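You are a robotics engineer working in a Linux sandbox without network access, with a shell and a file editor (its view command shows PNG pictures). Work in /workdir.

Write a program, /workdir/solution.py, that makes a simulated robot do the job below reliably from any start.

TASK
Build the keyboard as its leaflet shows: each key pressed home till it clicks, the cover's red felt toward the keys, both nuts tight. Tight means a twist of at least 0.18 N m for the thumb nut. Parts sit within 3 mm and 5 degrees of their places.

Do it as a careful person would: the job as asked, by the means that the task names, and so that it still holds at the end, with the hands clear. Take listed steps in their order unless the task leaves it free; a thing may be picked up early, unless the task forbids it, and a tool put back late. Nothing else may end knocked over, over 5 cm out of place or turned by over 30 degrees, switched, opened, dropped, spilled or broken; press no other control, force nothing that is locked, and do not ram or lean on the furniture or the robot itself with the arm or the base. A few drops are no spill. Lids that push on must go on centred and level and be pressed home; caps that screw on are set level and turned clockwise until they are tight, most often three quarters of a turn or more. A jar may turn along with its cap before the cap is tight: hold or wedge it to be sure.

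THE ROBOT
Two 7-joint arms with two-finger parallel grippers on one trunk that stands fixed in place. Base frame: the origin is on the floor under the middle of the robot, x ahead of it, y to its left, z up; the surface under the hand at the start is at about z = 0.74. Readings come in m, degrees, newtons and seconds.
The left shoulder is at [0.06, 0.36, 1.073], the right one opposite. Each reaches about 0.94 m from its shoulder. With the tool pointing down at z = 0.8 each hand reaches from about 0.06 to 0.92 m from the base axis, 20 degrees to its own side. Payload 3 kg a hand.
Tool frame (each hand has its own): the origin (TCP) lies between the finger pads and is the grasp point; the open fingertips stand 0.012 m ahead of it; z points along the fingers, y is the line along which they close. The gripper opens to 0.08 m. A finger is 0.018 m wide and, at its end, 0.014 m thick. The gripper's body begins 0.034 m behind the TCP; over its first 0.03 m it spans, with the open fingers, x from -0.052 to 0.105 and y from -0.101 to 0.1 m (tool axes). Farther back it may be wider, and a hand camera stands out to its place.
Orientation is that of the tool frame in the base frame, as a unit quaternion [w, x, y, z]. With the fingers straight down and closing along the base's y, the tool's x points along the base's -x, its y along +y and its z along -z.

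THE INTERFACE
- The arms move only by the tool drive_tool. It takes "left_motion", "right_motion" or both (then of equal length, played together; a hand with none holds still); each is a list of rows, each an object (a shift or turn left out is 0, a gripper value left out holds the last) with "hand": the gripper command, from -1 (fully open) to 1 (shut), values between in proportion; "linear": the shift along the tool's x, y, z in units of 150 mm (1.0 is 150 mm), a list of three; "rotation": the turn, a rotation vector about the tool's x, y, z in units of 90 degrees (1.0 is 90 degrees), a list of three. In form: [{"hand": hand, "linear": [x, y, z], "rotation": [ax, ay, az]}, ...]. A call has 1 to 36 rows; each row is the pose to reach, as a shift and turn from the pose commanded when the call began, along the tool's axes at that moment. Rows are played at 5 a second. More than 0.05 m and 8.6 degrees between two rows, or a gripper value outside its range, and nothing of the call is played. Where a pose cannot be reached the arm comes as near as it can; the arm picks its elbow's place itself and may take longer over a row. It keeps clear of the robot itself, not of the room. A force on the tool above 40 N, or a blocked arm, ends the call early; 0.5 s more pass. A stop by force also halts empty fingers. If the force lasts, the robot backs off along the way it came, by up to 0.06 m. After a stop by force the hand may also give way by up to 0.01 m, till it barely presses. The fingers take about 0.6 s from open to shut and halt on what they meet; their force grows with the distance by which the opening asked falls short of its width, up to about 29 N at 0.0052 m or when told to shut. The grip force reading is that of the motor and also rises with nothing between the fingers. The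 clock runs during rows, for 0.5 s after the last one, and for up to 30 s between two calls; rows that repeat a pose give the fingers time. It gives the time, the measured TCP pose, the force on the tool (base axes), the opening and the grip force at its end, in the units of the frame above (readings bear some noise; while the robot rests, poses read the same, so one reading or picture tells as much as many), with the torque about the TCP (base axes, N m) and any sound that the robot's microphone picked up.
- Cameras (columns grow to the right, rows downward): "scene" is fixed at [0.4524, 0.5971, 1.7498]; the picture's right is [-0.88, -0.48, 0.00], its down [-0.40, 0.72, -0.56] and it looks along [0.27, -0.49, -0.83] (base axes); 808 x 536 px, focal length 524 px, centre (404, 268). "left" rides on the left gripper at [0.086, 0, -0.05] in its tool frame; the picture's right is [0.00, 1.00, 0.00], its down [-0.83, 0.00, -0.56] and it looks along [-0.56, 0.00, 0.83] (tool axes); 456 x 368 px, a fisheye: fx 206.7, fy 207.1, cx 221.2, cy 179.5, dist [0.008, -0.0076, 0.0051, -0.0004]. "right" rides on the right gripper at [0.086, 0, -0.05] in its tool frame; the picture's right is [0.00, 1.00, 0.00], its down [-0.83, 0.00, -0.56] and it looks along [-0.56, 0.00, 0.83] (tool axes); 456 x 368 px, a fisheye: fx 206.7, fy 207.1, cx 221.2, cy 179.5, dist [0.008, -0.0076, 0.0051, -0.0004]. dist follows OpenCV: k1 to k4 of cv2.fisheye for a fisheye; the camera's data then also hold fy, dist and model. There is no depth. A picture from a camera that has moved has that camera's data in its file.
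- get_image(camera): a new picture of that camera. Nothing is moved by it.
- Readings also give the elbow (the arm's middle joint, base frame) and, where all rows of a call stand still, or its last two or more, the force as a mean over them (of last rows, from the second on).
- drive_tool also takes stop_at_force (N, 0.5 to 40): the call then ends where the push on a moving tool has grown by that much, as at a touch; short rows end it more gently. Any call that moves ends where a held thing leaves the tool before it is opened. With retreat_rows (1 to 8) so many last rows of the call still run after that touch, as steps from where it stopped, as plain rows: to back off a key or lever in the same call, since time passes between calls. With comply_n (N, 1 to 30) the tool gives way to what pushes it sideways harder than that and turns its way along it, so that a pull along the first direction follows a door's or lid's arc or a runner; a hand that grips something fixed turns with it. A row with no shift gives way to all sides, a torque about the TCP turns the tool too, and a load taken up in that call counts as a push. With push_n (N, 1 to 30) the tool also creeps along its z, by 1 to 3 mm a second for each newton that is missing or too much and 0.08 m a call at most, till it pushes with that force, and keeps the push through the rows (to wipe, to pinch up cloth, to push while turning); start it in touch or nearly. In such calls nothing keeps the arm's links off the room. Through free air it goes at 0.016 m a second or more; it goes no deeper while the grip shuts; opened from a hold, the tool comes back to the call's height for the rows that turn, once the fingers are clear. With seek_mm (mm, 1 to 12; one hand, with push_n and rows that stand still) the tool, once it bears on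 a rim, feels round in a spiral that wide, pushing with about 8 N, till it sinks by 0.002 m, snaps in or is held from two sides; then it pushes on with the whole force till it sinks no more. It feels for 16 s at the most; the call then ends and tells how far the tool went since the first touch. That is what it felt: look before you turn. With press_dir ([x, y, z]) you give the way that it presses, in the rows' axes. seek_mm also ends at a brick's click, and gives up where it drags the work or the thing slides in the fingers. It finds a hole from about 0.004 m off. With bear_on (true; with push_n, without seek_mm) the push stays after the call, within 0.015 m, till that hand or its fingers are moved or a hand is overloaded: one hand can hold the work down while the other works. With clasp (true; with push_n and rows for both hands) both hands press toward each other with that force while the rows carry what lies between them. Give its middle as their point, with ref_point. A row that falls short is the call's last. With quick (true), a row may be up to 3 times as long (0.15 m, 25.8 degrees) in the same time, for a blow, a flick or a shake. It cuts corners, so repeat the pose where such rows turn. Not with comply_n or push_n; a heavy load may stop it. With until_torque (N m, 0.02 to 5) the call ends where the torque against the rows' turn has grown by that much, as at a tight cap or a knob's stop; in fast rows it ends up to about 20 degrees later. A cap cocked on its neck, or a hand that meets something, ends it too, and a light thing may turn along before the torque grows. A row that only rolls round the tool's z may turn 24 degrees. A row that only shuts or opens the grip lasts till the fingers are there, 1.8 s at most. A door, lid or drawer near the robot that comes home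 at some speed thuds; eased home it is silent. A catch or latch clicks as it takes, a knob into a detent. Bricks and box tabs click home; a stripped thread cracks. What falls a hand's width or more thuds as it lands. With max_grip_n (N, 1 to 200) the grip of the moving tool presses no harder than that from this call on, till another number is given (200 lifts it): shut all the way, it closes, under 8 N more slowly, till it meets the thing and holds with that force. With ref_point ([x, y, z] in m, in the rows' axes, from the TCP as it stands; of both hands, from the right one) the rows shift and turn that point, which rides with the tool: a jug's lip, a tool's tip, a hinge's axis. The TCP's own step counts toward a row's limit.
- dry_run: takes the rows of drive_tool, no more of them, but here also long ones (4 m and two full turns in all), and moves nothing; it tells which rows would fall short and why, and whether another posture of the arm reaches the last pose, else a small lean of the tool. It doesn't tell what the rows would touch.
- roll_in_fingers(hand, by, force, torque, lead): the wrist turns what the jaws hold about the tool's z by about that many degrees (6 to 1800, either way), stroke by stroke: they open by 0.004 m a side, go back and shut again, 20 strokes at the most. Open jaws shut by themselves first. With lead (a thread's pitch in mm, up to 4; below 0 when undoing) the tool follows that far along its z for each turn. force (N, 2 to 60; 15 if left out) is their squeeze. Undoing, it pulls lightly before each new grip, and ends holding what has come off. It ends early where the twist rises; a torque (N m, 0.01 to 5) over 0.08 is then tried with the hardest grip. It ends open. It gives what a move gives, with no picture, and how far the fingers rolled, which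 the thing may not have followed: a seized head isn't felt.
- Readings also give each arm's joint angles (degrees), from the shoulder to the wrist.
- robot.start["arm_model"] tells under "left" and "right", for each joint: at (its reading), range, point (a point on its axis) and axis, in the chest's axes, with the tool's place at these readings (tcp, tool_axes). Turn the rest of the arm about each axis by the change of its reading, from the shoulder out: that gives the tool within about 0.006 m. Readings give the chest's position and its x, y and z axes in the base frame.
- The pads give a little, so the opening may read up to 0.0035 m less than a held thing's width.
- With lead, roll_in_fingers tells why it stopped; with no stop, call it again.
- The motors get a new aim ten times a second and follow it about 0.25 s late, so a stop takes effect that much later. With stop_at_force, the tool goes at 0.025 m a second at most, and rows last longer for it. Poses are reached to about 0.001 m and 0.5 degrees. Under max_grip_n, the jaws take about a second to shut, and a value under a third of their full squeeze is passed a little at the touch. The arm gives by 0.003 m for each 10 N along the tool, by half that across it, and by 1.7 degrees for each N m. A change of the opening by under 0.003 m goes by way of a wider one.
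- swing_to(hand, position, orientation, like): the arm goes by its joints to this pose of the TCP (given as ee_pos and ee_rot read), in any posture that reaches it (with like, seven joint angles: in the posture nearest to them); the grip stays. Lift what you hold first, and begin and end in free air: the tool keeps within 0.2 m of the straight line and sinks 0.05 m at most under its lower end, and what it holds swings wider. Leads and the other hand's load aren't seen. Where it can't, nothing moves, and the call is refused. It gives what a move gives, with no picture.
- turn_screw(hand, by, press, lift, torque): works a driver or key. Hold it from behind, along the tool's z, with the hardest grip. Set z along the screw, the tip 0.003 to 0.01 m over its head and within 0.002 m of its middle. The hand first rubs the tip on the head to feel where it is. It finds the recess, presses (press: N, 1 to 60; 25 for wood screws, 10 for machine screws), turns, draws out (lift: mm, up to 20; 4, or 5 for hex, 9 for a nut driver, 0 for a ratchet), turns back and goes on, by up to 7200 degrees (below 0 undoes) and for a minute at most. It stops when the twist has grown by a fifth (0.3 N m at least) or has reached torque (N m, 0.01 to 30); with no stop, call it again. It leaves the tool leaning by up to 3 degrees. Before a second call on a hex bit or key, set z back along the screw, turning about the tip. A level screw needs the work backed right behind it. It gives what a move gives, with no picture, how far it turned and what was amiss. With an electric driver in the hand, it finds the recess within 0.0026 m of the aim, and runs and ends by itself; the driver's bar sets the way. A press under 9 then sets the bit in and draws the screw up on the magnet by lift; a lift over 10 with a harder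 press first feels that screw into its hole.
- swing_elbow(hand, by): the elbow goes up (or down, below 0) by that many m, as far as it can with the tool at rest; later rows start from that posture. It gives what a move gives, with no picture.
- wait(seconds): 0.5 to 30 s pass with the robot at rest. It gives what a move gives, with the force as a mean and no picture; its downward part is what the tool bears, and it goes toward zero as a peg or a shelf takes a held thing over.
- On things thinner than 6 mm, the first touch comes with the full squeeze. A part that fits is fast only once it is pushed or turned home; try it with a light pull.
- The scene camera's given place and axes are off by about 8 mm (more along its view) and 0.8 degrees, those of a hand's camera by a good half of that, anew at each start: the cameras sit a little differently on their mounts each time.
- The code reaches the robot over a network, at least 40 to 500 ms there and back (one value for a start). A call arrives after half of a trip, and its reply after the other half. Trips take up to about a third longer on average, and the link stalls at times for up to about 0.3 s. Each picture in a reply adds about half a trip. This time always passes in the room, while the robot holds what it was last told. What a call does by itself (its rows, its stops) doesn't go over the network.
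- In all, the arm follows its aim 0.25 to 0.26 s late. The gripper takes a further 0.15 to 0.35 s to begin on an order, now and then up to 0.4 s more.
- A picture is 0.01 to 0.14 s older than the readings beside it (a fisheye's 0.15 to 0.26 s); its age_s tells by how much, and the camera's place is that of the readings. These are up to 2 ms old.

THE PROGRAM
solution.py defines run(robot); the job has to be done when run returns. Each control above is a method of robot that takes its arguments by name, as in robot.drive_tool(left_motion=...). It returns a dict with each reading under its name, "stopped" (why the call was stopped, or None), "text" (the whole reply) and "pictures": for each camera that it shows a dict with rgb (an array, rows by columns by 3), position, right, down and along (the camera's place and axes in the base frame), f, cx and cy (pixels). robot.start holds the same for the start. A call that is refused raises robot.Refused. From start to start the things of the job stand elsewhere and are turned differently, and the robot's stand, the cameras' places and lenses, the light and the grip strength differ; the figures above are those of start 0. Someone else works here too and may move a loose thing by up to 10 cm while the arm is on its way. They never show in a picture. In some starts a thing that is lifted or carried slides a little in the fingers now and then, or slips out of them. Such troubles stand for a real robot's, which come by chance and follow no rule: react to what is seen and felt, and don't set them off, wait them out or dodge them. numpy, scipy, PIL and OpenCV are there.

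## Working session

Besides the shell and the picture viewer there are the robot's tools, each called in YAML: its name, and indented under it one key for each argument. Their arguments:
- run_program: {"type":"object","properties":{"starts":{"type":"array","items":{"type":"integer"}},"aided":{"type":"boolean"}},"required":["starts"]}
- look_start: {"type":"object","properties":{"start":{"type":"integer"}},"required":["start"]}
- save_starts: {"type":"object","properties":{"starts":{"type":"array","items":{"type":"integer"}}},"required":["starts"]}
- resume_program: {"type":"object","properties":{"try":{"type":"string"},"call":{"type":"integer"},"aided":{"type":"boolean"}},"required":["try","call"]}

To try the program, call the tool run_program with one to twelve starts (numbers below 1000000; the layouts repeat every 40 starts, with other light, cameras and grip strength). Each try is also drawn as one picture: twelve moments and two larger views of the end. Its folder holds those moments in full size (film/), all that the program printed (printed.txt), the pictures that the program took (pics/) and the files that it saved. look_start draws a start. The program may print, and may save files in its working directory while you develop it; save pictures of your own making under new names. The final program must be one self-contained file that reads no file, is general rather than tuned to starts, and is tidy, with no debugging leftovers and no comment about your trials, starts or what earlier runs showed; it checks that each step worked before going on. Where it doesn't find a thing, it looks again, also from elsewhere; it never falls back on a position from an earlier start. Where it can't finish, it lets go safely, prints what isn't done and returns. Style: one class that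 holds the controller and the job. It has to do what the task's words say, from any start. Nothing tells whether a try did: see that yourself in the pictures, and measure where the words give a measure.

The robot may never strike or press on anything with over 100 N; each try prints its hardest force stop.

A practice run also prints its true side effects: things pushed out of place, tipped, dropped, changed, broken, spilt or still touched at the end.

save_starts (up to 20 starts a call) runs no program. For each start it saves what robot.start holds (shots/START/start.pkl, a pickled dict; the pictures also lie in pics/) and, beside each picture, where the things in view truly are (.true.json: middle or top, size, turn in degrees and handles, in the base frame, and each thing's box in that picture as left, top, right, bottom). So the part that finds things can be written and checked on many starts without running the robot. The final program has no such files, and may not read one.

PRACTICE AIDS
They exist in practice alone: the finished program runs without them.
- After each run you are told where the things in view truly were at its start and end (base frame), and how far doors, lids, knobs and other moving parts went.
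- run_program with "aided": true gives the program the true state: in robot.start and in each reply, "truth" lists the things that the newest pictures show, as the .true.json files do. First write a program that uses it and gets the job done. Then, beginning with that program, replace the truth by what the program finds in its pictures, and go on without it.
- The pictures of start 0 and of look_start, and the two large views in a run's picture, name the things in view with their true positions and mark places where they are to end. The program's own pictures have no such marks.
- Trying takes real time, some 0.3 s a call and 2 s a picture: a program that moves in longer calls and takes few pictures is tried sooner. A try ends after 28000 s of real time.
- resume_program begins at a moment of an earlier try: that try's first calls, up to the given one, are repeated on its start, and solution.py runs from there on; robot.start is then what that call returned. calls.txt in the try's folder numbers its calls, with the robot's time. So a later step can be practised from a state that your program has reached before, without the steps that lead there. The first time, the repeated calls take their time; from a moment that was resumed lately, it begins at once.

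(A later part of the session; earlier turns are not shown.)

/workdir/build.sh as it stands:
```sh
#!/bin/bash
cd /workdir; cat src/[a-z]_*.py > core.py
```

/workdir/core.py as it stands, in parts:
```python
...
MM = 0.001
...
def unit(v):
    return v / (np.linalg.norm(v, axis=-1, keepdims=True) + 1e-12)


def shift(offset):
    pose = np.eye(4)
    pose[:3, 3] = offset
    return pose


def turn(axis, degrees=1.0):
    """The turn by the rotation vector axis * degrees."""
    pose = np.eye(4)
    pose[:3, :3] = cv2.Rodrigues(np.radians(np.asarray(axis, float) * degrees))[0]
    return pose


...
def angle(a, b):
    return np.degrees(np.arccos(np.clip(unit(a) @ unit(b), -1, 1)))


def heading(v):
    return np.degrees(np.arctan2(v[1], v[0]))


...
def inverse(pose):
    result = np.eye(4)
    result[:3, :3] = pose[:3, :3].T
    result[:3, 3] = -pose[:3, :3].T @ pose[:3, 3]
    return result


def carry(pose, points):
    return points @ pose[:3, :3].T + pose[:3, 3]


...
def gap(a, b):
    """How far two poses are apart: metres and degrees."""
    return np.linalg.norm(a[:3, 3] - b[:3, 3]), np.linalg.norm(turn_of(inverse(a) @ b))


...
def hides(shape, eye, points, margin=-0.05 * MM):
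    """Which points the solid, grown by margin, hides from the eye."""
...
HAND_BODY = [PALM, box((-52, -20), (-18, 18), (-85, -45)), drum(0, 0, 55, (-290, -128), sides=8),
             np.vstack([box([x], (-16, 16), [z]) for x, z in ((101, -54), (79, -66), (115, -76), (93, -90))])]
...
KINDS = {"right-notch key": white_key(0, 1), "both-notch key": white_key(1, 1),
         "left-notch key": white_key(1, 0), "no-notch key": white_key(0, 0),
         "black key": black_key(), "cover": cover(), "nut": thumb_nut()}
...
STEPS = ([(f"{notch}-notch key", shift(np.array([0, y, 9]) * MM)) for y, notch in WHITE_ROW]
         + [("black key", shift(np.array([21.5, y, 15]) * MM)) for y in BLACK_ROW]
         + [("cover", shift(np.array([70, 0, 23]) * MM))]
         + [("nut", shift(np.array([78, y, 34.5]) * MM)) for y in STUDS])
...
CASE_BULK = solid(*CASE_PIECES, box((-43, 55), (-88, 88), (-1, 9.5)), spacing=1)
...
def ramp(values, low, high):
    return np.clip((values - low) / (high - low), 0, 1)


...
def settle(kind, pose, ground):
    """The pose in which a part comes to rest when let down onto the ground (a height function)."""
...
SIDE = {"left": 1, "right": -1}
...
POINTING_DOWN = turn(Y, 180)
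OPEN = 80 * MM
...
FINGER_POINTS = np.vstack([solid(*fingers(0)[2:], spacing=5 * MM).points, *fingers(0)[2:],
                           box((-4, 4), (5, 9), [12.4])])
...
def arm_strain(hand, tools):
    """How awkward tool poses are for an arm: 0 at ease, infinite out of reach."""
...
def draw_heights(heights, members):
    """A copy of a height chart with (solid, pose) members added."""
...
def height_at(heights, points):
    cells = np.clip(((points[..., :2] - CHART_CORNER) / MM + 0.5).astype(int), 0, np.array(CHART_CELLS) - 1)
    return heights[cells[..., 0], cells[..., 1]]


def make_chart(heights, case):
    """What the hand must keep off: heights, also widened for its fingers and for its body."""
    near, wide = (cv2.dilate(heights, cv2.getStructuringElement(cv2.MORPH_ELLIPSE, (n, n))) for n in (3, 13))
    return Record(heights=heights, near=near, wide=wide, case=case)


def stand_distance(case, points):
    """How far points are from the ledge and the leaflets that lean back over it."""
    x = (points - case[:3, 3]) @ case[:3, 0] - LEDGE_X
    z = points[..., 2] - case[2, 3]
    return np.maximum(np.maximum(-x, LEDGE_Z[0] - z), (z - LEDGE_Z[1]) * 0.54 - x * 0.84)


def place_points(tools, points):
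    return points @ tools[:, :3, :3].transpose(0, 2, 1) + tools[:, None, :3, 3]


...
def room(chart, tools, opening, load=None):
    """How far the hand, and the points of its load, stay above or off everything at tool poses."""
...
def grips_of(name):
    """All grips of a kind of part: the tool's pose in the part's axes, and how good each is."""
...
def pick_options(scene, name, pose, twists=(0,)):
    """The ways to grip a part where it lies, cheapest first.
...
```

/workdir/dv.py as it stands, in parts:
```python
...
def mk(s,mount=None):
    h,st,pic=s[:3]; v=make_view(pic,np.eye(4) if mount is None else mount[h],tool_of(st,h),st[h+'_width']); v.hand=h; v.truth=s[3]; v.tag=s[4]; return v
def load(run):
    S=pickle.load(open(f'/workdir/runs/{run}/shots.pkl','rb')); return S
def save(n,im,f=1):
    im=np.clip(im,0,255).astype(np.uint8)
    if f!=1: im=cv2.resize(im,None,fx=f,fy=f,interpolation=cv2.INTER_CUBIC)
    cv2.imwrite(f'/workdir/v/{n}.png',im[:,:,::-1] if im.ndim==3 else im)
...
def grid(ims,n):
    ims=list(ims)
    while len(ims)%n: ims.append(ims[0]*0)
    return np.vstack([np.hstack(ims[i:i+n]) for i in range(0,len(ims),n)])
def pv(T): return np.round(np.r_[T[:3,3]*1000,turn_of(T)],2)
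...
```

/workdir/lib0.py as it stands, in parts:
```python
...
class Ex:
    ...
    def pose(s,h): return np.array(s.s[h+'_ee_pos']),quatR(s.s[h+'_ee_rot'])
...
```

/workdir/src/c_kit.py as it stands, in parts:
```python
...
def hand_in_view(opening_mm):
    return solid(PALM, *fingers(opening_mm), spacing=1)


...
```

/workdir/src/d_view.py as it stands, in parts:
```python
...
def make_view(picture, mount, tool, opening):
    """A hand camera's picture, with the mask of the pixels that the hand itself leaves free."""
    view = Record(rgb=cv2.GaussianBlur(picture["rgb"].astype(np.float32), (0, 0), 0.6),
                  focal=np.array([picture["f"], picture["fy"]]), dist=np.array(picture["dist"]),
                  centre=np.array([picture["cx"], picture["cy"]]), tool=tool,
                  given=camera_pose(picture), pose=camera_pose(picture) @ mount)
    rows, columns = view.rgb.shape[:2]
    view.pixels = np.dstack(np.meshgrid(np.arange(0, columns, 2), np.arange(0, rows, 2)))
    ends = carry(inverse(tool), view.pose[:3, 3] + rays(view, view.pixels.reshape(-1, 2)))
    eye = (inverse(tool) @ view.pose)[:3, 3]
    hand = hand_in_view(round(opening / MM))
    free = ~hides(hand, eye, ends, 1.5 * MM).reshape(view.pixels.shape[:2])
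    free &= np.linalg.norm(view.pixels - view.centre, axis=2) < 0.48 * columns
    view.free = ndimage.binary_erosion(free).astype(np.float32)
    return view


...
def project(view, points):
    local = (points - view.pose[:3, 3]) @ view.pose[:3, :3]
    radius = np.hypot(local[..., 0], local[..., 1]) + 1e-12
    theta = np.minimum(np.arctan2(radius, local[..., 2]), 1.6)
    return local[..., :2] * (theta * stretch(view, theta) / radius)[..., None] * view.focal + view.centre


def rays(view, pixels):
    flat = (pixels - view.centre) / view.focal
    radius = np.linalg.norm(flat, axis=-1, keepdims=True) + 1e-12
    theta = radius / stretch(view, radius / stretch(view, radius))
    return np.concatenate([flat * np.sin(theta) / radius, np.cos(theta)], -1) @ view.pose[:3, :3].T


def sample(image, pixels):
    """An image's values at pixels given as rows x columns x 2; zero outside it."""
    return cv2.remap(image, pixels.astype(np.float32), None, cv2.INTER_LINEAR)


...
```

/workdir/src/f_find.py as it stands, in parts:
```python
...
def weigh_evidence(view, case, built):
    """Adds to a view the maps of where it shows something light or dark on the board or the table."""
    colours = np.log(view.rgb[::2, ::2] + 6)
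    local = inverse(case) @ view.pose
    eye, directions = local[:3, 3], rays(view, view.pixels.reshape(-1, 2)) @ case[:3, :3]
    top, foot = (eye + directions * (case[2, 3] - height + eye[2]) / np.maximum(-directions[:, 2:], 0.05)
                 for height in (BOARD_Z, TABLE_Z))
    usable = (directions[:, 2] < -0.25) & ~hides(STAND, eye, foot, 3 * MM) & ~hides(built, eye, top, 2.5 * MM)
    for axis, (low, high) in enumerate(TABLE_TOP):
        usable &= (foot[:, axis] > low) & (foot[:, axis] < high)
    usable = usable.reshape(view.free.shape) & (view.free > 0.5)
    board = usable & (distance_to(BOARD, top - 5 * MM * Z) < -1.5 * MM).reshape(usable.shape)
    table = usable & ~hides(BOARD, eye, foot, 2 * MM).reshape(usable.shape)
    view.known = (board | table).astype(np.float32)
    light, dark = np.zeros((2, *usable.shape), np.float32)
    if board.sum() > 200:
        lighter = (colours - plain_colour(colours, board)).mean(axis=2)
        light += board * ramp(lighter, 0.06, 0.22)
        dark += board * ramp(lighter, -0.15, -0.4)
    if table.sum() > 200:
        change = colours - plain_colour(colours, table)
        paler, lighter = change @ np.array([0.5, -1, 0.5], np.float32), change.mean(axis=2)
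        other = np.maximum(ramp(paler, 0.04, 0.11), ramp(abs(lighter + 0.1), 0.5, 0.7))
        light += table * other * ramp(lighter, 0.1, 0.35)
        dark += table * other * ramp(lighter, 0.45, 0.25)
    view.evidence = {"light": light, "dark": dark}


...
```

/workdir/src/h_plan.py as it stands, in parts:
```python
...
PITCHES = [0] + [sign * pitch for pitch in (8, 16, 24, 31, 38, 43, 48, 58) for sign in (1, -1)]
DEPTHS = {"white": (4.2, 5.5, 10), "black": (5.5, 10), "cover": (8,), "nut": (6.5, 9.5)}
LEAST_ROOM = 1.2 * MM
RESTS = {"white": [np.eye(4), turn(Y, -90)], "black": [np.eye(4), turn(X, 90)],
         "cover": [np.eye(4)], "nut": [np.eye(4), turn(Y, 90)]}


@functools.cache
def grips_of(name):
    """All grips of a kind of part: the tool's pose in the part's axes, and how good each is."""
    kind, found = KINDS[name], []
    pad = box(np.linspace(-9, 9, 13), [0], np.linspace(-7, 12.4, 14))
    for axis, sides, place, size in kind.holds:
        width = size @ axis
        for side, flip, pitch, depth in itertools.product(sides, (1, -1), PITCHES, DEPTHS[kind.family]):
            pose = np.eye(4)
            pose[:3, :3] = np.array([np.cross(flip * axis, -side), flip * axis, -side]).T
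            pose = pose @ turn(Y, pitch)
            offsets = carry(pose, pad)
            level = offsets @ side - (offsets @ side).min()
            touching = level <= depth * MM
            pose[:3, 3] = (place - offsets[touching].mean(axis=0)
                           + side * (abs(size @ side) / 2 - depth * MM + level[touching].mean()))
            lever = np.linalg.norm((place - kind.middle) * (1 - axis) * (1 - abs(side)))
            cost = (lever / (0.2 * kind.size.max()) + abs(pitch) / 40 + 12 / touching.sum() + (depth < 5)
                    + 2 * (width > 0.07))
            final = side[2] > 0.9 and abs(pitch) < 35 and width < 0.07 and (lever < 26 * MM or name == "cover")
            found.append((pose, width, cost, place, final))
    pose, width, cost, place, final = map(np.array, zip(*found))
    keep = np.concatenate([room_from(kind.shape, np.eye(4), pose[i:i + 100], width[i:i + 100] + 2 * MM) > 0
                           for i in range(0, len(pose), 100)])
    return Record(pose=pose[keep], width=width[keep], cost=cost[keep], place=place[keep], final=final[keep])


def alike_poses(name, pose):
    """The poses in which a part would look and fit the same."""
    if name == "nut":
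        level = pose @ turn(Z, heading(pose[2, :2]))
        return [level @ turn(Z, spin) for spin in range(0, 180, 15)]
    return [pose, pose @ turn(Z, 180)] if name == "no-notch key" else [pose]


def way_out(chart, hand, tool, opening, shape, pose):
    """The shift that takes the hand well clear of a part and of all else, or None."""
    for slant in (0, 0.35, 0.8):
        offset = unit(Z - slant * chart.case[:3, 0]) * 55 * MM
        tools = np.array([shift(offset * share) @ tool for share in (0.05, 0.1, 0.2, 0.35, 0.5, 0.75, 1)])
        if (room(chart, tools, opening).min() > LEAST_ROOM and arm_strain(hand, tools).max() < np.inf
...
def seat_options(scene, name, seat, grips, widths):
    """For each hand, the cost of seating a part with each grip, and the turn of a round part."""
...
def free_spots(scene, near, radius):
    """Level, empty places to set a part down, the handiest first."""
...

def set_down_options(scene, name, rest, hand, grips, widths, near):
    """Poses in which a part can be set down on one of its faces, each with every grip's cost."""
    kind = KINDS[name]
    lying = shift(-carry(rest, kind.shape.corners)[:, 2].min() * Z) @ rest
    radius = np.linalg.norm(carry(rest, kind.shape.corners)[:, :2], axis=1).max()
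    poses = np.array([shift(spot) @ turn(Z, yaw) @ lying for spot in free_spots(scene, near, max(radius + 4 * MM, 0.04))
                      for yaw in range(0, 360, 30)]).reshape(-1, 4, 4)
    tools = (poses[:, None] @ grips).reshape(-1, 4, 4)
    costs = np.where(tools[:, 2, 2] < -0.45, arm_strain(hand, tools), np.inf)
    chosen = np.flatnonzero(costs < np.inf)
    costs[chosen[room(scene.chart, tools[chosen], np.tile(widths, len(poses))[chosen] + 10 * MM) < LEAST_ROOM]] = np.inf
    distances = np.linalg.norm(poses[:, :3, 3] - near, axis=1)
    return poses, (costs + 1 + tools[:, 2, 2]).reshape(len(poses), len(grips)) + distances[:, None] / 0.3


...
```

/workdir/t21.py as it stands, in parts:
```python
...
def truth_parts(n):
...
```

```bash
cd /workdir && cat > t23.py <<'E'
from t21 import *
import collections
def scene_for(n,p,parts,C,si):
    base=draw_heights(np.full(CHART_CELLS,TABLE_Z,np.float32),[(FURNITURE,C),(CASE_BULK,C)])
    H=draw_heights(base,[(KINDS[q.name].shape,q.pose) for q in parts if q is not p]+[(KINDS[k].shape,C@s) for k,s in STEPS[:si]])
    return Record(chart=make_chart(H,C),thorough=False)
if __name__=='__main__':
  for n in (2,19,30):
    C,parts=truth_parts(n)
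    for p in parts:
        if p.name=='black key' and p.t['tilt']>60:
            sc=scene_for(n,p,parts,C,0); g=grips_of(p.name); O=pick_options(sc,p.name,p.pose)
            print(n,pv(p.pose),len(O))
            for o in O:
                if g.width[o.index]>.07:
                    G=g.pose[o.index]; print('  ',o.hand,'lean pick %.0f camup %d'%(angle(o.tool[:3,2],-Z),o.tool[2,0]>0),'lean upright %.0f camup %d'%(angle(G[:3,2],-Z),G[2,0]>0),np.round(G[:3,3]*1000,1),'%.1f'%o.cost) if angle(G[:3,2],-Z)<63 else 0
E
python3 t23.py
```

```text
2 [ 787.   -510.    745.9    90.     -0.79   -0.79] 0
19 [ 471.   -168.    745.9    75.34  -58.86  -58.86] 92
   left lean pick 31 camup 1 lean upright 59 camup 0 [ 0.  15.8 -1.2] 4.2
   left lean pick 31 camup 1 lean upright 59 camup 0 [ 0.  15.8 -5.2] 4.4
   left lean pick 43 camup 1 lean upright 47 camup 0 [ 0.  11.2  0.1] 4.5
   left lean pick 31 camup 0 lean upright 59 camup 1 [ 0.  15.8 -1.2] 4.5
   left lean pick 38 camup 1 lean upright 52 camup 0 [ 0.  15.8 -0.6] 4.6
   left lean pick 48 camup 1 lean upright 42 camup 0 [ 0.  11.   0.5] 4.8
   left lean pick 31 camup 0 lean upright 59 camup 1 [ 0.  15.8 -5.2] 4.8
   left lean pick 43 camup 1 lean upright 47 camup 0 [ 0.  15.7  0. ] 4.8
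   left lean pick 38 camup 1 lean upright 52 camup 0 [ 0.  15.8 -4.6] 4.9
   left lean pick 43 camup 1 lean upright 47 camup 0 [ 0.  15.7 -4. ] 5.1
   left lean pick 48 camup 1 lean upright 42 camup 0 [ 0.  15.5  0.8] 5.2
   left lean pick 48 camup 1 lean upright 42 camup 0 [ 0.  15.5 -3.2] 5.4
30 [ 852.   -370.    745.9     1.11  126.78  126.78] 0
```

```bash
cd /workdir && cat ex2.py | head -60; echo ------; cat ex3.py | head -50; echo -----; head -c 1500 runs/009_start0/printed.txt; ls v | head -50
```

```text
def run(robot):
    e=Ex2(robot); log=open('log.txt','w'); e.s=robot.wait(seconds=0.5)
    def show(tag,h):
        log.write(tag+'\n'+e.s['text']+'\n\n'); log.flush()
        print(tag,e.s[h+'_ee_pos'],e.s[h+'_wrist_force'],e.s[h+'_width'],(e.s['stopped'] or '')[:60],e.s['time_s'],e.s.get('heard'))
    def call(tag,**kw):
        e.s=robot.drive_tool(**kw); show(tag,'left' if 'left_motion' in kw else 'right')
    def goto(h,p,R):
        e.go(**{h:(p,R)}); e.go(**{h:(p,R)})
    C=np.array([0.724,-0.05,0.752])
    h='left';m='left_motion'
    goto(h,(0.705,0.018,0.803),DOWN)
    for k in range(12):
        call('press',**{m:[{'linear':[0,0,1/150]}]*2})
    e.go(left=((0.7,0.018,0.9),DOWN)); e.go(left=((0.45,0.45,1.0),DOWN))
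    h='right';m='right_motion'
    R=Rz(5); g=np.array([0.727,-0.261,0.752+0.030+0.012-0.008])
    e.go(**{h:(g+[0,0,0.06],R@DOWN)}); call('open',**{m:[{'hand':1-(28)/40}]}); goto(h,g,R@DOWN); call('shut',**{m:[{'hand':1}]}); e.go(**{h:(g+[0,0,0.07],R@DOWN)})
    home=C+np.array([7.3,25.5,14+30+4])/1000
    e.go(**{h:(home+[0,0,0.05],DOWN)}); goto(h,home+[0,0,0.022],DOWN); e.snap(h,'over')
    for k in range(14):
        call('down',**{m:[{'linear':[0,0,2/150]}]*2})
        if e.s.get('heard') or e.s[h+'_wrist_force'][2]>8: break
    e.snap(h,'down'); call('open',**{m:[{'hand':1-(22)/40}]}); e.go(**{h:(home+[0,0,0.07],DOWN)}); e.snap(h,'after'); call('open',**{m:[{'hand':-0.8}]})
    g=np.array([0.688,-0.485,0.76]); R=Rz(17)
    e.go(**{h:(g+[0,0,0.1],R@DOWN)}); goto(h,g,R@DOWN); call('shut',**{m:[{'hand':1}]}); e.go(**{h:(g+[0,0,0.06],R@DOWN)})
    g=np.array([0.48,-0.3,0.764]); R=DOWN
    e.go(**{h:(g+[0,0,0.06],R)}); goto(h,g,R); call('open',**{m:[{'hand':-0.8}]}); e.go(**{h:(g+[0.05,0,0.07],R)}); e.snap(h,'cover')
    t=[t for t in e.shots[-1][3] if 'cover' in t['name']][0]; print(t)
    R=Rz(t['yaw']+180); g=np.array(t['centre'])+R@[0.0233,0,0]; g[2]=0.75+0.012-0.007
    goto(h,g,R@DOWN); call('shut',**{m:[{'hand':1}]}); e.go(**{h:(g+[0,0,0.1],R@DOWN)}); e.snap(h,'held')
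    R=Rz(90)@DOWN; home=C+np.array([55.5,2,42+5])/1000
    e.go(**{h:(home+[0,0,0.05],R)}); goto(h,home+[0,0,0.026],R); e.snap(h,'over')
    for k in range(16):
        call('down',**{m:[{'linear':[0,0,2/150]}]*2})
        if e.s.get('heard') or e.s[h+'_wrist_force'][2]>4: break
    e.snap(h,'down')
    pickle.dump(e.shots,open('shots.pkl','wb'))
------
def run(robot):
    e=Ex2(robot); log=open('log.txt','w'); e.s=robot.wait(seconds=0.5)
    def show(tag,h):
        log.write(tag+'\n'+e.s['text']+'\n\n'); log.flush()
        print(tag,e.s[h+'_ee_pos'],e.s[h+'_wrist_force'],e.s[h+'_width'],(e.s['stopped'] or '')[:160],e.s['time_s'],e.s.get('heard'))
    def call(tag,**kw):
        e.s=robot.drive_tool(**kw); show(tag,'left' if 'left_motion' in kw else 'right')
    def goto(h,p,R):
        e.go(**{h:(p,R)}); e.go(**{h:(p,R)})
    C=np.array([0.724,-0.05,0.752])
    h='right';m='right_motion'
    call('open',**{m:[{'hand':1-56/40}]}); e.go(right=((0.77,-0.05,0.88),Rz(90)@DOWN)); e.snap(h,'cover'); print([t for t in e.shots[-1][3] if 'cover' in t['name']])
    g=np.array([0.584,-0.384,0.752+0.013+0.012-0.007])
    e.go(**{h:(g+[0,0,0.1],DOWN)}); goto(h,g+[0,0,0.02],DOWN);goto(h,g,DOWN); call('shut',**{m:[{'hand':1}]}); e.go(**{h:(g+[0,0,0.1],DOWN)}); e.snap(h,'held')
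    top=C+np.array([63.5,-91.8,54+18])/1000
    e.go(**{h:(top+[0,0,0.04],DOWN)}); goto(h,top+[0,0,0.006],DOWN); e.snap(h,'over')
    for k in range(12):
        call('down',**{m:[{'linear':[0,0,1.5/150]}]*2})
        if e.s.get('heard') or e.s[h+'_wrist_force'][2]>4: break
    e.snap(h,'down')
    for k in range(4):
        e.s=robot.roll_in_fingers(hand=h,by=720,force=15,torque=0.25,lead=1.0); show('roll',h); e.snap(h,'roll'); print([t for t in e.shots[-1][3] if 'nut' in t['name']])
    pickle.dump(e.shots,open('shots.pkl','wb'))
-----
0 0 h 12.4 box 12.0 up [-0.001  0.001 -1.   ] True [ 23  22   0 152   0   6 -67]
30 0 h 15.2 box 23.1 up [-0.501  0.002 -0.865] True [  39   24  -18  146   92   35 -156]
45 0 h 32.7 box 50.2 up [-0.706  0.003 -0.708] True [  39   24  -26  147   94   53 -162]
60 0 h 59.9 box 73.9 up [-0.865  0.001 -0.501] True [  36   25  -31  147   93   72 -166]
0 0 h 12.4 box 12.0 up [ 0.     0.003 -1.   ] True [ 17  22   4 152 -12   6 -58]
-45 0 h 15.0 box 12.7 up [ 0.704  0.001 -0.711] True [ 15  33  20 131 -53  64 -11]
-55 0 h 16.8 box 23.1 up [ 0.818  0.001 -0.575] True [ 18  37  20 126 -54  75  -9]
-65 0 h 28.2 box 32.8 up [ 0.907  0.    -0.422] True [ 22  41  20 121 -53  87  -8]
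-75 0 h 38.7 box 41.4 up [ 0.966 -0.001 -0.259] True [ 26  45  18 116 -52  97  -8]
0 35 h 24.5 box 29.5 up [ 0.002 -0.568 -0.823] True [  14   21    9  147 -144   25   73]
0 55 h 57.3 box 62.4 up [ 0.001 -0.816 -0.578] True [  22   15    8  158 -146   49   82]
-45 25 h 18.4 box 44.9 up [ 0.711 -0.299 -0.636] True [ 23  28  15 141 -80  59  10]
-45 45 h 38.6 box 69.8 up [ 0.707 -0.497 -0.502] True [  22   26   19  148 -101   66   25]
0 -35 h 24.8 box 29.5 up [ 0.001  0.568 -0.823] True [ 27  29  -7 130  17  56 -84]
35 -35 h 28.2 box 84.4 up [-0.571  0.471 -0.672] True [  18   31   -8  130   43   64 -126]
ledge [ 125.8 -271.6   56.8] True [-0.3, 0.6, 0.5]
ledge [ 140.2 -269.2   79.9] True [-0.2, -0.5, -0.2]
ledge [ 142.2 -269.7   98.2] False [-0.1, -0.7, -0.1]
a.png
b.png
c.png
```

```bash
cd /workdir && python3 - <<'E'
s=open('src/h_plan.py').read()
s=s.replace('''RESTS = {"white": [np.eye(4), turn(Y, -90)], "black": [np.eye(4), turn(X, 90)],
         "cover": [np.eye(4)], "nut": [np.eye(4), turn(Y, 90)]}
''','''TWISTS = (25, -25, 45, -45, 60, -60)

# How a part may be set down on its way, and how far from that it may lean and still fall into it.
RESTS = {"white": [(np.eye(4), 0), (turn(Y, -90), 0)],
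         "black": [(np.eye(4), 0), (np.eye(4), 14), (turn(X, 90), 0)],
         "cover": [(np.eye(4), 0)],
         "nut": [(np.eye(4), 0), (np.eye(4), 16), (turn(Y, 90), 0), (turn(Y, 90), 8)]}
''')
a=s.index('def set_down_options'); 
s=s[:a]+'''def set_down_options(scene, name, hand, rest, slack, grips, widths, near):
    """Poses in which a part can come to rest on a face, and for each grip the tool's pose and cost."""
    kind = KINDS[name]
    corners = carry(rest, kind.shape.corners)
    lying, radius = shift(-corners[:, 2].min() * Z) @ rest, np.linalg.norm(corners[:, :2], axis=1).max()
    holds = []
    for grip in grips:
        tool = rest @ grip
        eased = turn(tool[:3, 1], slack * np.sign(tool[2, 0])) @ rest
        holds.append(shift(-carry(eased, kind.shape.corners)[:, 2].min() * Z) @ eased @ grip)
    places = np.array([shift(spot) @ turn(Z, yaw) for spot in free_spots(scene, near, max(radius + 4 * MM, 0.04))
                       for yaw in range(0, 360, 30)]).reshape(-1, 4, 4)
    tools = (places[:, None] @ np.array(holds)).reshape(-1, 4, 4)
    costs = arm_strain(hand, tools) + 1 + tools[:, 2, 2] + np.linalg.norm(tools[:, :3, 3] - near, axis=1) / 0.3
    chosen = np.flatnonzero(costs < np.inf)
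    openings = np.minimum(np.tile(widths, len(places))[chosen] + 10 * MM, OPEN)
    costs[chosen[room(scene.chart, tools[chosen], openings) < LEAST_ROOM]] = np.inf
    return places @ lying, tools.reshape(-1, len(grips), 4, 4), costs.reshape(-1, len(grips))


def moves_toward(scene, name, pose, seat, rests, twists=(0,)):
    """Yields moves that bring a part nearer to its seat, the best first.

    A move is a pick with a goal: the seat itself, or a place from where the part can go on,
    resting in one of the ways that come earlier in rests.
    """
    grips, options = grips_of(name), pick_options(scene, name, pose, twists)
    final = [option for option in options if grips.final[option.index]]
    if final:
        index = sorted({option.index for option in final})
        seating = seat_options(scene, name, seat, grips.pose[index], grips.width[index])
        costs = [option.cost + seating[option.hand][0][index.index(option.index)] for option in final]
        for i in np.argsort(costs)[:8]:
            if costs[i] < np.inf:
                yield Record(**{**vars(final[i]), "cost": costs[i]}, goal=None, carries=1)
    for count, (rest, slack) in enumerate(rests):
        held, candidates, found = rest @ grips.pose, [], []
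        fitting = (held[:, 2, 2] < -0.45) & (abs(held[:, 2, 1]) < 0.2) & (abs(held[:, 2, 0]) * 45 >= slack)
        for hand in SIDE:
            usable = {option.index: option for option in options[::-1] if option.hand == hand and fitting[option.index]}
            usable = sorted(usable.values(), key=lambda option: option.cost + 2 * held[option.index, 2, 2])[:30]
            if usable:
                index = [option.index for option in usable]
                goals, tools, costs = set_down_options(scene, name, hand, rest, slack, grips.pose[index],
                                                       grips.width[index], pose[:3, 3])
                costs = costs + [option.cost for option in usable]
                candidates += [Record(**{**vars(usable[row.argmin()]), "cost": row.min()}, goal=goal, release=tool[row.argmin()])
                               for goal, tool, row in zip(goals, tools, costs) if row.min() < np.inf]
        earlier = [other for other in rests[:count] if not np.allclose(other[0], rest)]
        for move in sorted(candidates, key=lambda candidate: candidate.cost)[:12]:
            onward = next(moves_toward(scene, name, move.goal, seat, earlier), None)
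            if onward:
                move.cost, move.carries = move.cost + onward.cost, onward.carries + 1
                found.append(move)
            if len(found) == (3 if scene.thorough else 1):
                break
        yield from sorted(found, key=lambda move: move.cost)


def best_move(scene, name, pose, seat):
    """The best move that the hand can also get to and away from, or None."""
    for twists in ((0,), TWISTS):
        for move in moves_toward(scene, name, pose, seat, RESTS[KINDS[name].family], twists):
            move.lift = way_out(scene.chart, move.hand, move.tool, move.opening, KINDS[name].shape, move.part)
            if move.lift is not None:
                return move
    return None


# ---------------------------------------------------------------- pushing a part to where it can be gripped

def pushes_of(chart, kind, pose):
    """Yields pushes against a part's ends and sides, each with the pose that should come of it."""
    points, middle = carry(pose, kind.shape.points), carry(pose, kind.middle)
    long = unit(pose[:3, 0] * [1, 1, 0]) if kind.family != "nut" else chart.case[:3, 0]
    half = np.ptp(points @ long) / 2
    across, ends = np.cross(Z, long), (0,) if kind.family == "nut" else (0, half - 12 * MM, 12 * MM - half)
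    choices = [(sign * long, 0, (30, 55, 90, 140)) for sign in (1, -1)]
    choices += [(sign * across, end, (18, 30, 45)) for sign in (1, -1) for end in ends]
    for way, end, lengths in choices:
        aside = np.cross(Z, way)
        faces = points[abs((points - middle - end * long) @ aside) < 14 * MM]
        faces = faces[faces @ way < (faces @ way).min() + 2 * MM]
        contact = (faces.min(axis=0) + faces.max(axis=0)) / 2 * [1, 1, 0] + faces[:, 2].max() * Z
        for length in np.array(lengths) * MM:
            if end:
                pivot = middle - 0.42 * half ** 2 / end * long
                degrees = np.degrees(np.arctan(length / ((pivot - contact) @ aside)))
                steps = [shift(pivot) @ turn(Z, degrees * s) @ shift(-pivot) @ pose for s in np.linspace(0, 1, 8)]
            else:
                steps = [shift(way * length * s) @ pose for s in np.linspace(0, 1, 8)]
            swept = place_points(np.array(steps), kind.shape.points)
            clearance = (swept[..., 2] - height_at(chart.heights, swept)).min(axis=1)
            if clearance.min() < min(clearance[0], 0) - 3 * MM:
                break
            yield Record(way=way, contact=contact, length=length, outcome=steps[-1])


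def place_pusher(scene, kind, pose, push):
    """Gives a push the best hand, opening and starting pose; says whether there is any."""
    way, aside, found = push.way, np.cross(Z, push.way), []
    for yaw, skew, pitch, (opening, side) in itertools.product(
            range(0, 360, 90), (0, 13, -13), (0, 12, -12, 22, -22, 30, -30, 38, -38, 48), ((0, 0), (OPEN, 1), (OPEN, -1))):
        tool = turn(Z, heading(way) + yaw + skew) @ POINTING_DOWN @ turn(Y, pitch)
        tips = carry(tool, np.vstack([(FINGER_POINTS + opening / 2 * Y) * [1, s, 1] for s in (1, -1) if s * side >= 0]))
        for dip, offset in itertools.product((9 * MM, 5 * MM), (0, 6 * MM, -6 * MM)):
            low = tips[tips[:, 2] < tips[:, 2].min() + dip + MM]
            front = low[low @ way > (low @ way).max() - 2 * MM]
            tip = (low @ way).max() * way + (front @ aside).mean() * aside + tips[:, 2].min() * Z
            start = shift(push.contact - dip * Z - 4 * MM * way + offset * aside - tip) @ tool
            found.append((start, opening, abs(pitch) / 40 + abs(skew) / 10 + abs(side) + (dip < 6 * MM) + abs(offset) / 0.008))
    tools, openings, costs = map(np.array, zip(*found))
    finish = shift(way * (min(push.length, LONGEST_PUSH) + 4 * MM))
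    strains = {hand: np.maximum(arm_strain(hand, tools), arm_strain(hand, finish @ tools)) for hand in SIDE}
    costs = costs + np.minimum(*strains.values())
    order = np.argsort(costs)[:np.sum(costs < np.inf)]
    for share in (0, 1, 0.75, 0.5, 0.25):
        order = order[room(scene.chart, shift(finish[:3, 3] * share) @ tools[order], openings[order]) > LEAST_ROOM]
    for i in order[:40]:
        push.hand, push.tool, push.opening = min(SIDE, key=lambda hand: strains[hand][i]), tools[i], openings[i]
        push.lift = way_out(scene.chart, push.hand, push.tool, push.opening, kind.shape, pose)
        if push.lift is not None:
            push.cost = costs[i]
            return True
    return False


def best_push(scene, name, pose):
    """The first of the fewest and easiest pushes after which a part should be free to grip, or None."""
    kind, chart = KINDS[name], scene.chart

    def rank(node):
        return node.cost + 6 * ramp(carry(inverse(chart.case), node.pose[:3, 3])[0], 0.05, 0.19)

    waiting = [Record(pose=pose, cost=0, first=None, depth=0)]
    for _ in range(40):
        waiting.sort(key=rank, reverse=True)
        if not waiting:
            break
        node = waiting.pop()
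        if node.first and len(pick_options(scene, name, node.pose, (0, 45, -45))) >= 4:
            return node.first
        for push in pushes_of(chart, kind, node.pose) if node.depth < 2 else ():
            if place_pusher(scene, kind, node.pose, push):
                waiting.append(Record(pose=settle(kind, push.outcome, functools.partial(height_at, chart.heights)),
                                      cost=node.cost + 1 + push.cost / 4 + push.length / 0.08,
                                      first=node.first or push, depth=node.depth + 1))
    return None
'''
s=s.replace('LEAST_ROOM = 1.2 * MM\n','LEAST_ROOM = 1.2 * MM\nLONGEST_PUSH = 55 * MM\n')
open('src/h_plan.py','w').write(s)
E
./build.sh; cat > t24.py <<'E'
from t23 import *
def study(n):
    C,parts=truth_parts(n); out=[]
    for p in parts:
        fam=KINDS[p.name].family; si={'white':2,'black':10,'cover':13,'nut':14}[fam]; t=time.time()
        sc=scene_for(n,p,parts,C,si); m=best_move(sc,p.name,p.pose,C@STEPS[si][1]); tag=''
        loc=inverse(C)@p.pose; desc=f'{fam} xy {np.round(loc[:2,3]*1000)} yaw {heading(loc[:3,0]):.0f} tilt {p.t["tilt"]}'
        if m is None:
            sc=scene_for(n,p,parts,C,0); tag='E'; pose=p.pose
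            for k in range(6):
                m=best_move(sc,p.name,pose,C@STEPS[si][1])
                if m: break
                q=best_push(sc,p.name,pose)
                if q is None: break
                tag+=f' P({heading(q.way):.0f},{q.length*1000:.0f},lean {np.degrees(np.arcsin(q.tool[2,0])):.0f},op {q.opening*1000:.0f})'
                pose=q.outcome if q.length<=LONGEST_PUSH+1e-6 else shift(q.way*LONGEST_PUSH)@pose
                pose=settle(KINDS[p.name],pose,functools.partial(height_at,sc.chart.heights))
        if m is None: out.append(f'NONE {desc} {tag} {time.time()-t:.0f}s |')
        elif len(tag)>1: out.append(f'[{desc} {tag} {m.carries} tw {m.twist} {time.time()-t:.0f}s]')
        elif m.carries>1 or tag or m.twist: out.append(f'{fam[0]}{m.carries}{tag}{"t" if m.twist else ""}')
    print(n,' '.join(out),flush=True)
for n in map(int,sys.argv[1:]): study(n)
E
export OMP_NUM_THREADS=1 OPENBLAS_NUM_THREADS=1; (timeout 550 python3 t24.py 0 2 4 6 7 10 18 19 21 23 > o1.txt 2>&1 &  timeout 550 python3 t24.py 25 26 28 30 31 33 35 38 39 13 > o2.txt 2>&1; wait); cat o1.txt o2.txt
```

```text
0 [white xy [145.  17.] yaw -80 tilt 0 E P(-170,18,lean 30,op 80) 2 tw 45 27s] b2 n2t
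2 w2 w2 w3t w2t NONE black xy [ 127. -389.] yaw -1 tilt 90 E 37s |
4 NONE black xy [-186. -354.] yaw 115 tilt 90 E P(25,18,lean 12,op 0) P(-174,18,lean 12,op 80) P(-16,18,lean 12,op 0) P(-86,30,lean 12,op 0) P(-176,18,lean 12,op 0) P(-17,18,lean 12,op 0) 113s | NONE black xy [ 123. -405.] yaw 31 tilt 90 E P(-59,18,lean -0,op 0) P(141,18,lean -12,op 80) P(-60,18,lean -0,op 0) P(140,18,lean -12,op 80) P(-62,18,lean -0,op 0) P(138,18,lean -12,op 80) 114s | [nut xy [-195. -176.] yaw 132 tilt 180 E P(-180,30,lean 22,op 80) P(-90,18,lean 12,op 0) P(-90,18,lean 12,op 0) P(-90,18,lean 12,op 0) 3 tw 0 55s]
6 w1t [black xy [167.  93.] yaw -97 tilt 0 E P(173,45,lean 48,op 80) 2 tw 0 9s] b2
25 NONE white xy [161.  93.] yaw 83 tilt 0 E 62s |
26 [white xy [158.  59.] yaw -92 tilt 0 E P(-2,30,lean 38,op 80) 2 tw -45 92s] NONE black xy [ -36. -386.] yaw -1 tilt 90 E P(179,30,lean -0,op 0) P(179,30,lean -0,op 0) P(179,30,lean -0,op 0) P(-1,30,lean -0,op 0) P(179,30,lean -0,op 0) P(-1,30,lean -0,op 0) 82s |
28 w3 w3 b1t NONE nut xy [170. -35.] yaw -77 tilt 0 E 33s | [nut xy [-168. -254.] yaw -121 tilt 59 E P(90,18,lean -0,op 0) 2 tw 0 12s]
30 w3 w1t w2t NONE black xy [ 142. -399.] yaw 179 tilt 104 E 35s | b2
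31 w3 w2 b2 [black xy [158. -13.] yaw 97 tilt 0 E P(-173,30,lean 38,op 80) 2 tw 0 13s]
```

```bash
cd /workdir && pkill -f t24.py; cat > t25.py <<'E'
from t23 import *
C,parts=truth_parts(19)
p=[p for p in parts if p.name=='black key' and p.t['tilt']>60][0]
sc=scene_for(19,p,parts,C,0); g=grips_of(p.name); O=pick_options(sc,p.name,p.pose); k=KINDS[p.name]
for o in O:
    G=g.pose[o.index]
    if g.width[o.index]>.07 and G[2,2]<-.6:
        goals,tools,costs=set_down_options(sc,p.name,o.hand,np.eye(4),14,G[None],g.width[[o.index]],p.pose[:3,3])
        T=tools[0,0]; print(o.hand,'lean %.0f'%angle(G[:3,2],-Z),'->',angle(T[:3,2],-Z).round(),T[2,0].round(2),'z',T[2,3].round(4),goals[0,2,3].round(4),'room',room(sc.chart,tools[:,0],OPEN).max().round(4),costs.min())
E
python3 t25.py
```

```text
left lean 47 -> 61.0 -0.87 z 0.7534 0.755 room -0.0404 inf
left lean 52 -> 66.0 -0.91 z 0.7516 0.755 room -0.0526 inf
left lean 42 -> 56.0 -0.83 z 0.7538 0.755 room -0.0297 inf
left lean 47 -> 61.0 -0.87 z 0.7522 0.755 room -0.0415 inf
left lean 52 -> 66.0 -0.91 z 0.7477 0.755 room -0.0565 inf
left lean 47 -> 61.0 -0.87 z 0.7483 0.755 room -0.0454 inf
left lean 42 -> 56.0 -0.83 z 0.753 0.755 room -0.0306 inf
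left lean 42 -> 56.0 -0.83 z 0.7491 0.755 room -0.0344 inf
```

```bash
cd /workdir && python3 - <<'E'
s=open('src/h_plan.py').read()
s=s.replace("turn(tool[:3, 1], slack * np.sign(tool[2, 0]))","turn(tool[:3, 1], -slack * np.sign(tool[2, 0]))")
a=s.index('def place_pusher')
s=s[:a]+'''@functools.cache
def pusher_poses():
    """Tool poses and openings that put a fingertip before a top edge at the origin, to push along x."""
    found = []
    for yaw, skew, pitch, side in itertools.product(range(0, 360, 90), (0, 13, -13), PITCHES[:-2], (0, 1, -1)):
        tool, opening = turn(Z, yaw + skew) @ POINTING_DOWN @ turn(Y, pitch), abs(side) * OPEN
        tips = carry(tool, np.vstack([(FINGER_POINTS + opening / 2 * Y) * [1, s, 1] for s in (1, -1) if s * side >= 0]))
        for dip, offset in itertools.product((9, 5), (0, 6, -6)):
            low = tips[tips[:, 2] < tips[:, 2].min() + (dip + 1) * MM]
            tip = [low[:, 0].max(), low[low[:, 0] > low[:, 0].max() - 4 * MM, 1].mean(), low[:, 2].min()]
            found.append((shift(np.array([-PUSH_GAP / MM, offset, -dip]) * MM - tip) @ tool, opening,
                          abs(pitch) / 40 + abs(skew) / 10 + abs(side) + (dip < 6) + abs(offset) / 8))
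    return [np.array(column) for column in zip(*found)]


def place_pusher(chart, kind, pose, push):
    """Gives a push the best hand, opening and starting pose; says whether there is any."""
    tools, openings, costs = pusher_poses()
    tools = shift(push.contact) @ turn(Z, heading(push.way)) @ tools
    push.stroke = push.way * (min(push.length, LONGEST_PUSH) + PUSH_GAP)
    strains = {hand: np.maximum(arm_strain(hand, tools), arm_strain(hand, shift(push.stroke) @ tools)) for hand in SIDE}
    costs = costs + np.minimum(*strains.values())
    palm_free = stand_distance(chart.case, place_points(tools, np.vstack(HAND_BODY))).min(axis=1) > 0
    for order in np.array_split(np.argsort(np.where(palm_free, costs, np.inf))[:np.sum(palm_free & (costs < np.inf))], 8):
        for share in (0, 1, 0.75, 0.5, 0.25):
            order = order[room(chart, shift(push.stroke * share) @ tools[order], openings[order]) > LEAST_ROOM]
        for i in order[:12]:
            push.hand, push.tool, push.opening = min(SIDE, key=lambda hand: strains[hand][i]), tools[i], openings[i]
            push.lift = way_out(chart, push.hand, push.tool, push.opening, kind.shape, pose)
            if push.lift is not None:
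                return True
    return False


def best_push(scene, name, pose):
    """The first of a few short pushes after which a part should be free to grip, or None."""
    kind, chart, waiting, tried = KINDS[name], scene.chart, [], []

    def offer(start, earlier):
        for push in pushes_of(chart, kind, start):
            push.start, push.series = start, earlier + [push]
            push.rank = (sum(1 + each.length / 0.08 for each in push.series)
                         + 6 * ramp(carry(inverse(chart.case), push.outcome[:3, 3])[0], 0.05, 0.19))
            waiting.append(push)
        waiting.sort(key=lambda push: -push.rank)

    offer(pose, [])
    while waiting and len(tried) < 30:
        push = waiting.pop()
        known = any(np.less(gap(push.outcome, other), (10 * MM, 6)).all() for other in tried)
        if not known and place_pusher(chart, kind, push.start, push):
            tried.append(push.outcome)
            outcome = settle(kind, push.outcome, functools.partial(height_at, chart.heights))
            if len(pick_options(scene, name, outcome, (0, 45, -45))) >= 4:
                return push.series[0]
            if len(push.series) < 3:
                offer(outcome, push.series)
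    return None
'''
s=s.replace('LONGEST_PUSH = 55 * MM\n','LONGEST_PUSH, PUSH_GAP = 55 * MM, 4 * MM\n')
open('src/h_plan.py','w').write(s)
E
./build.sh; 
export OMP_NUM_THREADS=1 OPENBLAS_NUM_THREADS=1; (timeout 550 python3 t24.py 0 2 4 6 7 10 18 19 21 23 > o1.txt 2>&1 &  timeout 550 python3 t24.py 25 26 28 30 31 33 35 38 39 13 > o2.txt 2>&1; wait); cat o1.txt o2.txt
```

```text
0 [white xy [145.  17.] yaw -80 tilt 0 E P(-170,18,lean -24,op 80) 2 tw 45 4s] b2 n2t
2 w2 w2 w3t w2t [black xy [ 127. -389.] yaw -1 tilt 90 E P(179,90,lean 43,op 80) 2 tw 0 3s]
4 b2 b3 n3
6 w1t [black xy [167.  93.] yaw -97 tilt 0 E P(173,45,lean 43,op 0) 2 tw 0 4s] b2
7 [white xy [176. 362.] yaw -90 tilt 0 E P(-180,18,lean 48,op 80) 2 tw -60 4s] [nut xy [ 171. -250.] yaw 141 tilt 0 E P(-90,18,lean -31,op 0) 2 tw 0 5s]
10 w3t [black xy [169.  36.] yaw 83 tilt 0 E P(173,45,lean 43,op 0) 2 tw 0 3s] [black xy [170. -90.] yaw -86 tilt 0 E P(-176,45,lean 43,op 0) 2 tw 0 2s]
18 w1t w3 b2 b1t
19 w2 b1t b2
21 w2t b3
23 [white xy [172. 218.] yaw -83 tilt 0 E P(-173,45,lean 48,op 80) 1 tw 45 3s] NONE white xy [124.  40.] yaw 90 tilt 0 E 9s |
25 [white xy [161.  93.] yaw 83 tilt 0 E P(-7,18,lean -24,op 0) P(-174,45,lean 43,op 80) 1 tw 45 9s]
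26 [white xy [158.  59.] yaw -92 tilt 0 E P(178,30,lean 43,op 80) 2 tw 45 4s] b2
28 w3 w3 b1t [nut xy [170. -35.] yaw -77 tilt 0 E P(-90,45,lean -24,op 80) P(-90,45,lean -24,op 80) 2 tw 0 14s] [nut xy [-168. -254.] yaw -121 tilt 59 E P(-90,18,lean 16,op 0) 2 tw 0 7s]
30 w3 w1t w2t [black xy [ 142. -399.] yaw 179 tilt 104 E P(89,18,lean -8,op 0) P(-20,30,lean -0,op 80) P(-110,30,lean 48,op 80) 3 tw 0 8s] b2
31 w3 w2 b2 [black xy [158. -13.] yaw 97 tilt 0 E P(-173,30,lean -31,op 80) 2 tw 0 4s]
33 b2 b3
35 w3 NONE black xy [ 159. -389.] yaw -167 tilt 90 E 6s |
38 [white xy [139. -57.] yaw -91 tilt 0 E P(-1,18,lean -8,op 0) 1 tw -45 4s] b2
39 w2 [white xy [142.  98.] yaw 94 tilt 0 E P(4,18,lean -16,op 80) 2 tw 45 3s] b2t
13 w1t b1t b2t b2 b2 n2t
```

```bash
cd /workdir && python3 - <<'E'
s=open('src/h_plan.py').read()
s=s.replace('''        for length in np.array(lengths) * MM:
            if end:''','''        topples = contact[2] - points[:, 2].min() > 1.6 * np.ptp(points @ way)
        for length in () if topples else np.array(lengths) * MM:
            if end:''')
open('src/h_plan.py','w').write(s)
E
./build.sh; cat > t25.py <<'E'
from t23 import *
for n,nm,x in ((23,'left-notch key',.124),(35,'black key',.159)):
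    C,parts=truth_parts(n)
    p=[p for p in parts if p.name==nm and abs((inverse(C)@p.pose)[0,3]-x)<.002][0]
    sc=scene_for(n,p,parts,C,0); k=KINDS[nm]; print(n,pv(inverse(C)@p.pose),len(pick_options(sc,nm,p.pose,(0,)+TWISTS)))
    print([ (q.name,np.round((inverse(C)@q.pose)[:2,3]*1000)) for q in parts if q is not p and gap(q.pose,p.pose)[0]<.2])
    for q in pushes_of(sc.chart,k,p.pose):
        ok=place_pusher(sc.chart,k,p.pose,q)
        print('  %.0f'%heading(q.way),np.round(carry(inverse(C),q.contact)*1000),q.length,ok,len(pick_options(sc,nm,settle(k,q.outcome,functools.partial(height_at,sc.chart.heights)),(0,45,-45))) if ok else '')
E
export OMP_NUM_THREADS=1 OPENBLAS_NUM_THREADS=1; (timeout 550 python3 t24.py 6 10 31 > o1.txt 2>&1 &  python3 t25.py; wait); cat o1.txt
```

```text
23 [124.2  40.3  -5.    0.    0.   90. ] 0
[('left-notch key', array([172., 218.]))]
  90 [124. -19.   4.] 0.03 True 0
  90 [124. -19.   4.] 0.055 True 0
  90 [124. -19.   4.] 0.09 True 0
  90 [124. -19.   4.] 0.14 True 0
  -90 [127. 100.   4.] 0.03 True 0
  -90 [127. 100.   4.] 0.055 True 0
  -90 [127. 100.   4.] 0.09 True 0
  -90 [127. 100.   4.] 0.14 True 0
  180 [135.  35.   4.] 0.018000000000000002 True 0
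  180 [135.  84.   4.] 0.018000000000000002 True 0
  180 [134. -10.   4.] 0.018000000000000002 True 0
  -0 [114.  22.   4.] 0.018000000000000002 False 
  -0 [114.  22.   4.] 0.03 False 
  -0 [114.  22.   4.] 0.045 False 
  -0 [119.  84.   4.] 0.018000000000000002 True 0
  -0 [119.  84.   4.] 0.03 True 0
  -0 [119.  84.   4.] 0.045 False 
  -0 [114. -10.   4.] 0.018000000000000002 False 
  -0 [114. -10.   4.] 0.03 False 
  -0 [114. -10.   4.] 0.045 False 
35 [ 159.2  -388.7   -20.1    13.72 -120.4  -120.4 ] 0
[]
  -167 [ 197. -385.  -14.] 0.03 False 
  -167 [ 197. -385.  -14.] 0.055 False 
  -167 [ 197. -385.  -14.] 0.09 False 
  -167 [ 197. -385.  -14.] 0.14 False 
  13 [ 124. -403.  -14.] 0.03 True 0
  13 [ 124. -403.  -14.] 0.055 True 0
  13 [ 124. -403.  -14.] 0.09 True 0
  13 [ 124. -403.  -14.] 0.14 True 0
  -77 [ 157. -374.  -15.] 0.018000000000000002 False 
  -77 [ 157. -374.  -15.] 0.03 False 
  -77 [ 157. -374.  -15.] 0.045 False 
  -77 [ 139. -379.  -15.] 0.018000000000000002 False 
  -77 [ 179. -369.  -15.] 0.018000000000000002 False 
  -77 [ 179. -369.  -15.] 0.03 False 
  -77 [ 179. -369.  -15.] 0.045 False 
6 w1t [black xy [167.  93.] yaw -97 tilt 0 E P(-97,90,lean -24,op 80) P(-97,30,lean -24,op 80) 2 tw 0 4s] b2
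10 w3t NONE black xy [169.  36.] yaw 83 tilt 0 E 3s | [black xy [170. -90.] yaw -86 tilt 0 E P(-86,55,lean -24,op 80) 2 tw 0 2s]
31 w3 w2 b2 [black xy [158. -13.] yaw 97 tilt 0 E P(97,30,lean -24,op 80) 2 tw 60 2s]
```

```bash
cd /workdir && python3 - <<'E'
s=open('src/h_plan.py').read()
s=s.replace("(30, 55, 90, 140))","(30, 55, 90, 140, 200))").replace("len(tried) < 30","len(tried) < 45").replace("each.length / 0.08 for","each.length / 0.12 for")
open('src/h_plan.py','w').write(s)

s=open('src/d_view.py').read()
s=s.replace('''    view.pixels = np.dstack(np.meshgrid(np.arange(0, columns, 2), np.arange(0, rows, 2)))
    ends = carry(inverse(tool), view.pose[:3, 3] + rays(view, view.pixels.reshape(-1, 2)))
    eye = (inverse(tool) @ view.pose)[:3, 3]
    hand = hand_in_view(round(opening / MM))
    free = ~hides(hand, eye, ends, 1.5 * MM).reshape(view.pixels.shape[:2])
    free &= np.linalg.norm(view.pixels - view.centre, axis=2) < 0.48 * columns
    view.free = ndimage.binary_erosion(free).astype(np.float32)
    return view
''','''    pixels = np.dstack(np.meshgrid(np.arange(0, columns, 2), np.arange(0, rows, 2)))
    view.rays = rays(view, pixels).astype(np.float32)
    free = ~silhouette(view, hand_in_view(round(opening / MM)), tool, 1.5 * MM)
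    free &= np.linalg.norm(pixels - view.centre, axis=2) < 0.48 * columns
    view.free = ndimage.binary_erosion(free).astype(np.float32)
    return view
''')
s=s.replace('''def sample(image, pixels):''','''def silhouette(view, shape, pose, margin=0.0):
    """The pixels (on a map of half the picture's size) that a solid, grown by margin, covers."""
    mask = np.zeros(view.rays.shape[:2], bool)
    outline = project(view, carry(pose, np.vstack([shape.points, shape.corners])))[:, ::-1] / 2
    more = 3 + max(margin, 0) / MM
    (top, left), (bottom, right) = (np.maximum(end, 0).astype(int) for end in (outline.min(axis=0) - more, outline.max(axis=0) + more))
    directions = view.rays[top:bottom, left:right] @ pose[:3, :3]
    eye = carry(inverse(pose), view.pose[:3, 3])
    mask[top:bottom, left:right] = hides(shape, eye, eye + directions.reshape(-1, 3), margin).reshape(directions.shape[:2])
    return mask


def sample(image, pixels):''')
open('src/d_view.py','w').write(s)

s=open('src/f_find.py').read()
s=s.replace("rays(view, view.pixels.reshape(-1, 2)) @ case[:3, :3]","view.rays.reshape(-1, 3) @ case[:3, :3]")
open('src/f_find.py','w').write(s)
E
./build.sh; cat > t26.py <<'E'
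from dv import *
cal=pickle.load(open('cal.pkl','rb')); ims=[]
for n,idx in ((2,(0,5)),(13,(3,9)),(35,(1,6))):
    S,T=load(f'005_start{n}'); C,M=cal[n]
    print(n,[(s[4] if isinstance(s[4],str) else s[4][1]['name'][:5]) for s in S])
    P=[s for s in S if not isinstance(s[4],str)]; Sv=[s for s in S if s[4]=='survey']
    for s in (Sv[idx[0]],P[idx[1]]):
        t=time.time(); v=mk(s,M); t1=time.time(); weigh_evidence(v,C,CASE_BULK); print(t1-t,time.time()-t1,np.round(v.pose[:3,3],2))
        ims.append(np.hstack([255*(v.rgb[::2,::2]/255)**.7,255*np.dstack([v.evidence['light'],v.evidence['dark']*.7+.15*v.known,v.evidence['dark']])]))
save('a',grid(ims,2),1.5)
E
python3 t26.py
```

```text
2 ['start', 'start', 'survey', 'survey', 'survey', 'survey', 'survey', 'survey', 'survey', 'survey', 'case', 'case', 'white', 'white', 'white', 'white', 'white', 'white', 'case', 'case', 'black', 'black', 'black', 'black', 'black', 'black', 'black', 'black', 'thumb', 'thumb']
0.056946754455566406 0.2922546863555908 [0.41 0.18 1.03]
0.03377866744995117 0.24622392654418945 [0.6  0.22 0.92]
13 ['start', 'start', 'survey', 'survey', 'survey', 'survey', 'survey', 'survey', 'survey', 'survey', 'case', 'case', 'white', 'white', 'white', 'white', 'case', 'case', 'white', 'white', 'black', 'black', 'black', 'black', 'black', 'black', 'black', 'black', 'black', 'black', 'thumb', 'thumb', 'keybo', 'keybo']
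0.03573775291442871 0.244124174118042 [ 0.61 -0.24  1.02]
0.03448796272277832 0.23280835151672363 [ 0.75 -0.38  0.91]
35 ['start', 'start', 'survey', 'survey', 'survey', 'survey', 'survey', 'survey', 'survey', 'survey', 'case', 'case', 'white', 'white', 'white', 'white', 'white', 'white', 'case', 'case', 'hinge', 'hinge', 'black', 'black', 'black', 'black', 'black', 'black', 'black', 'black', 'thumb', 'thumb']
0.03455185890197754 0.2560305595397949 [ 0.41 -0.24  1.02]
0.03332257270812988 0.2236919403076172 [ 0.58 -0.39  0.91]
```

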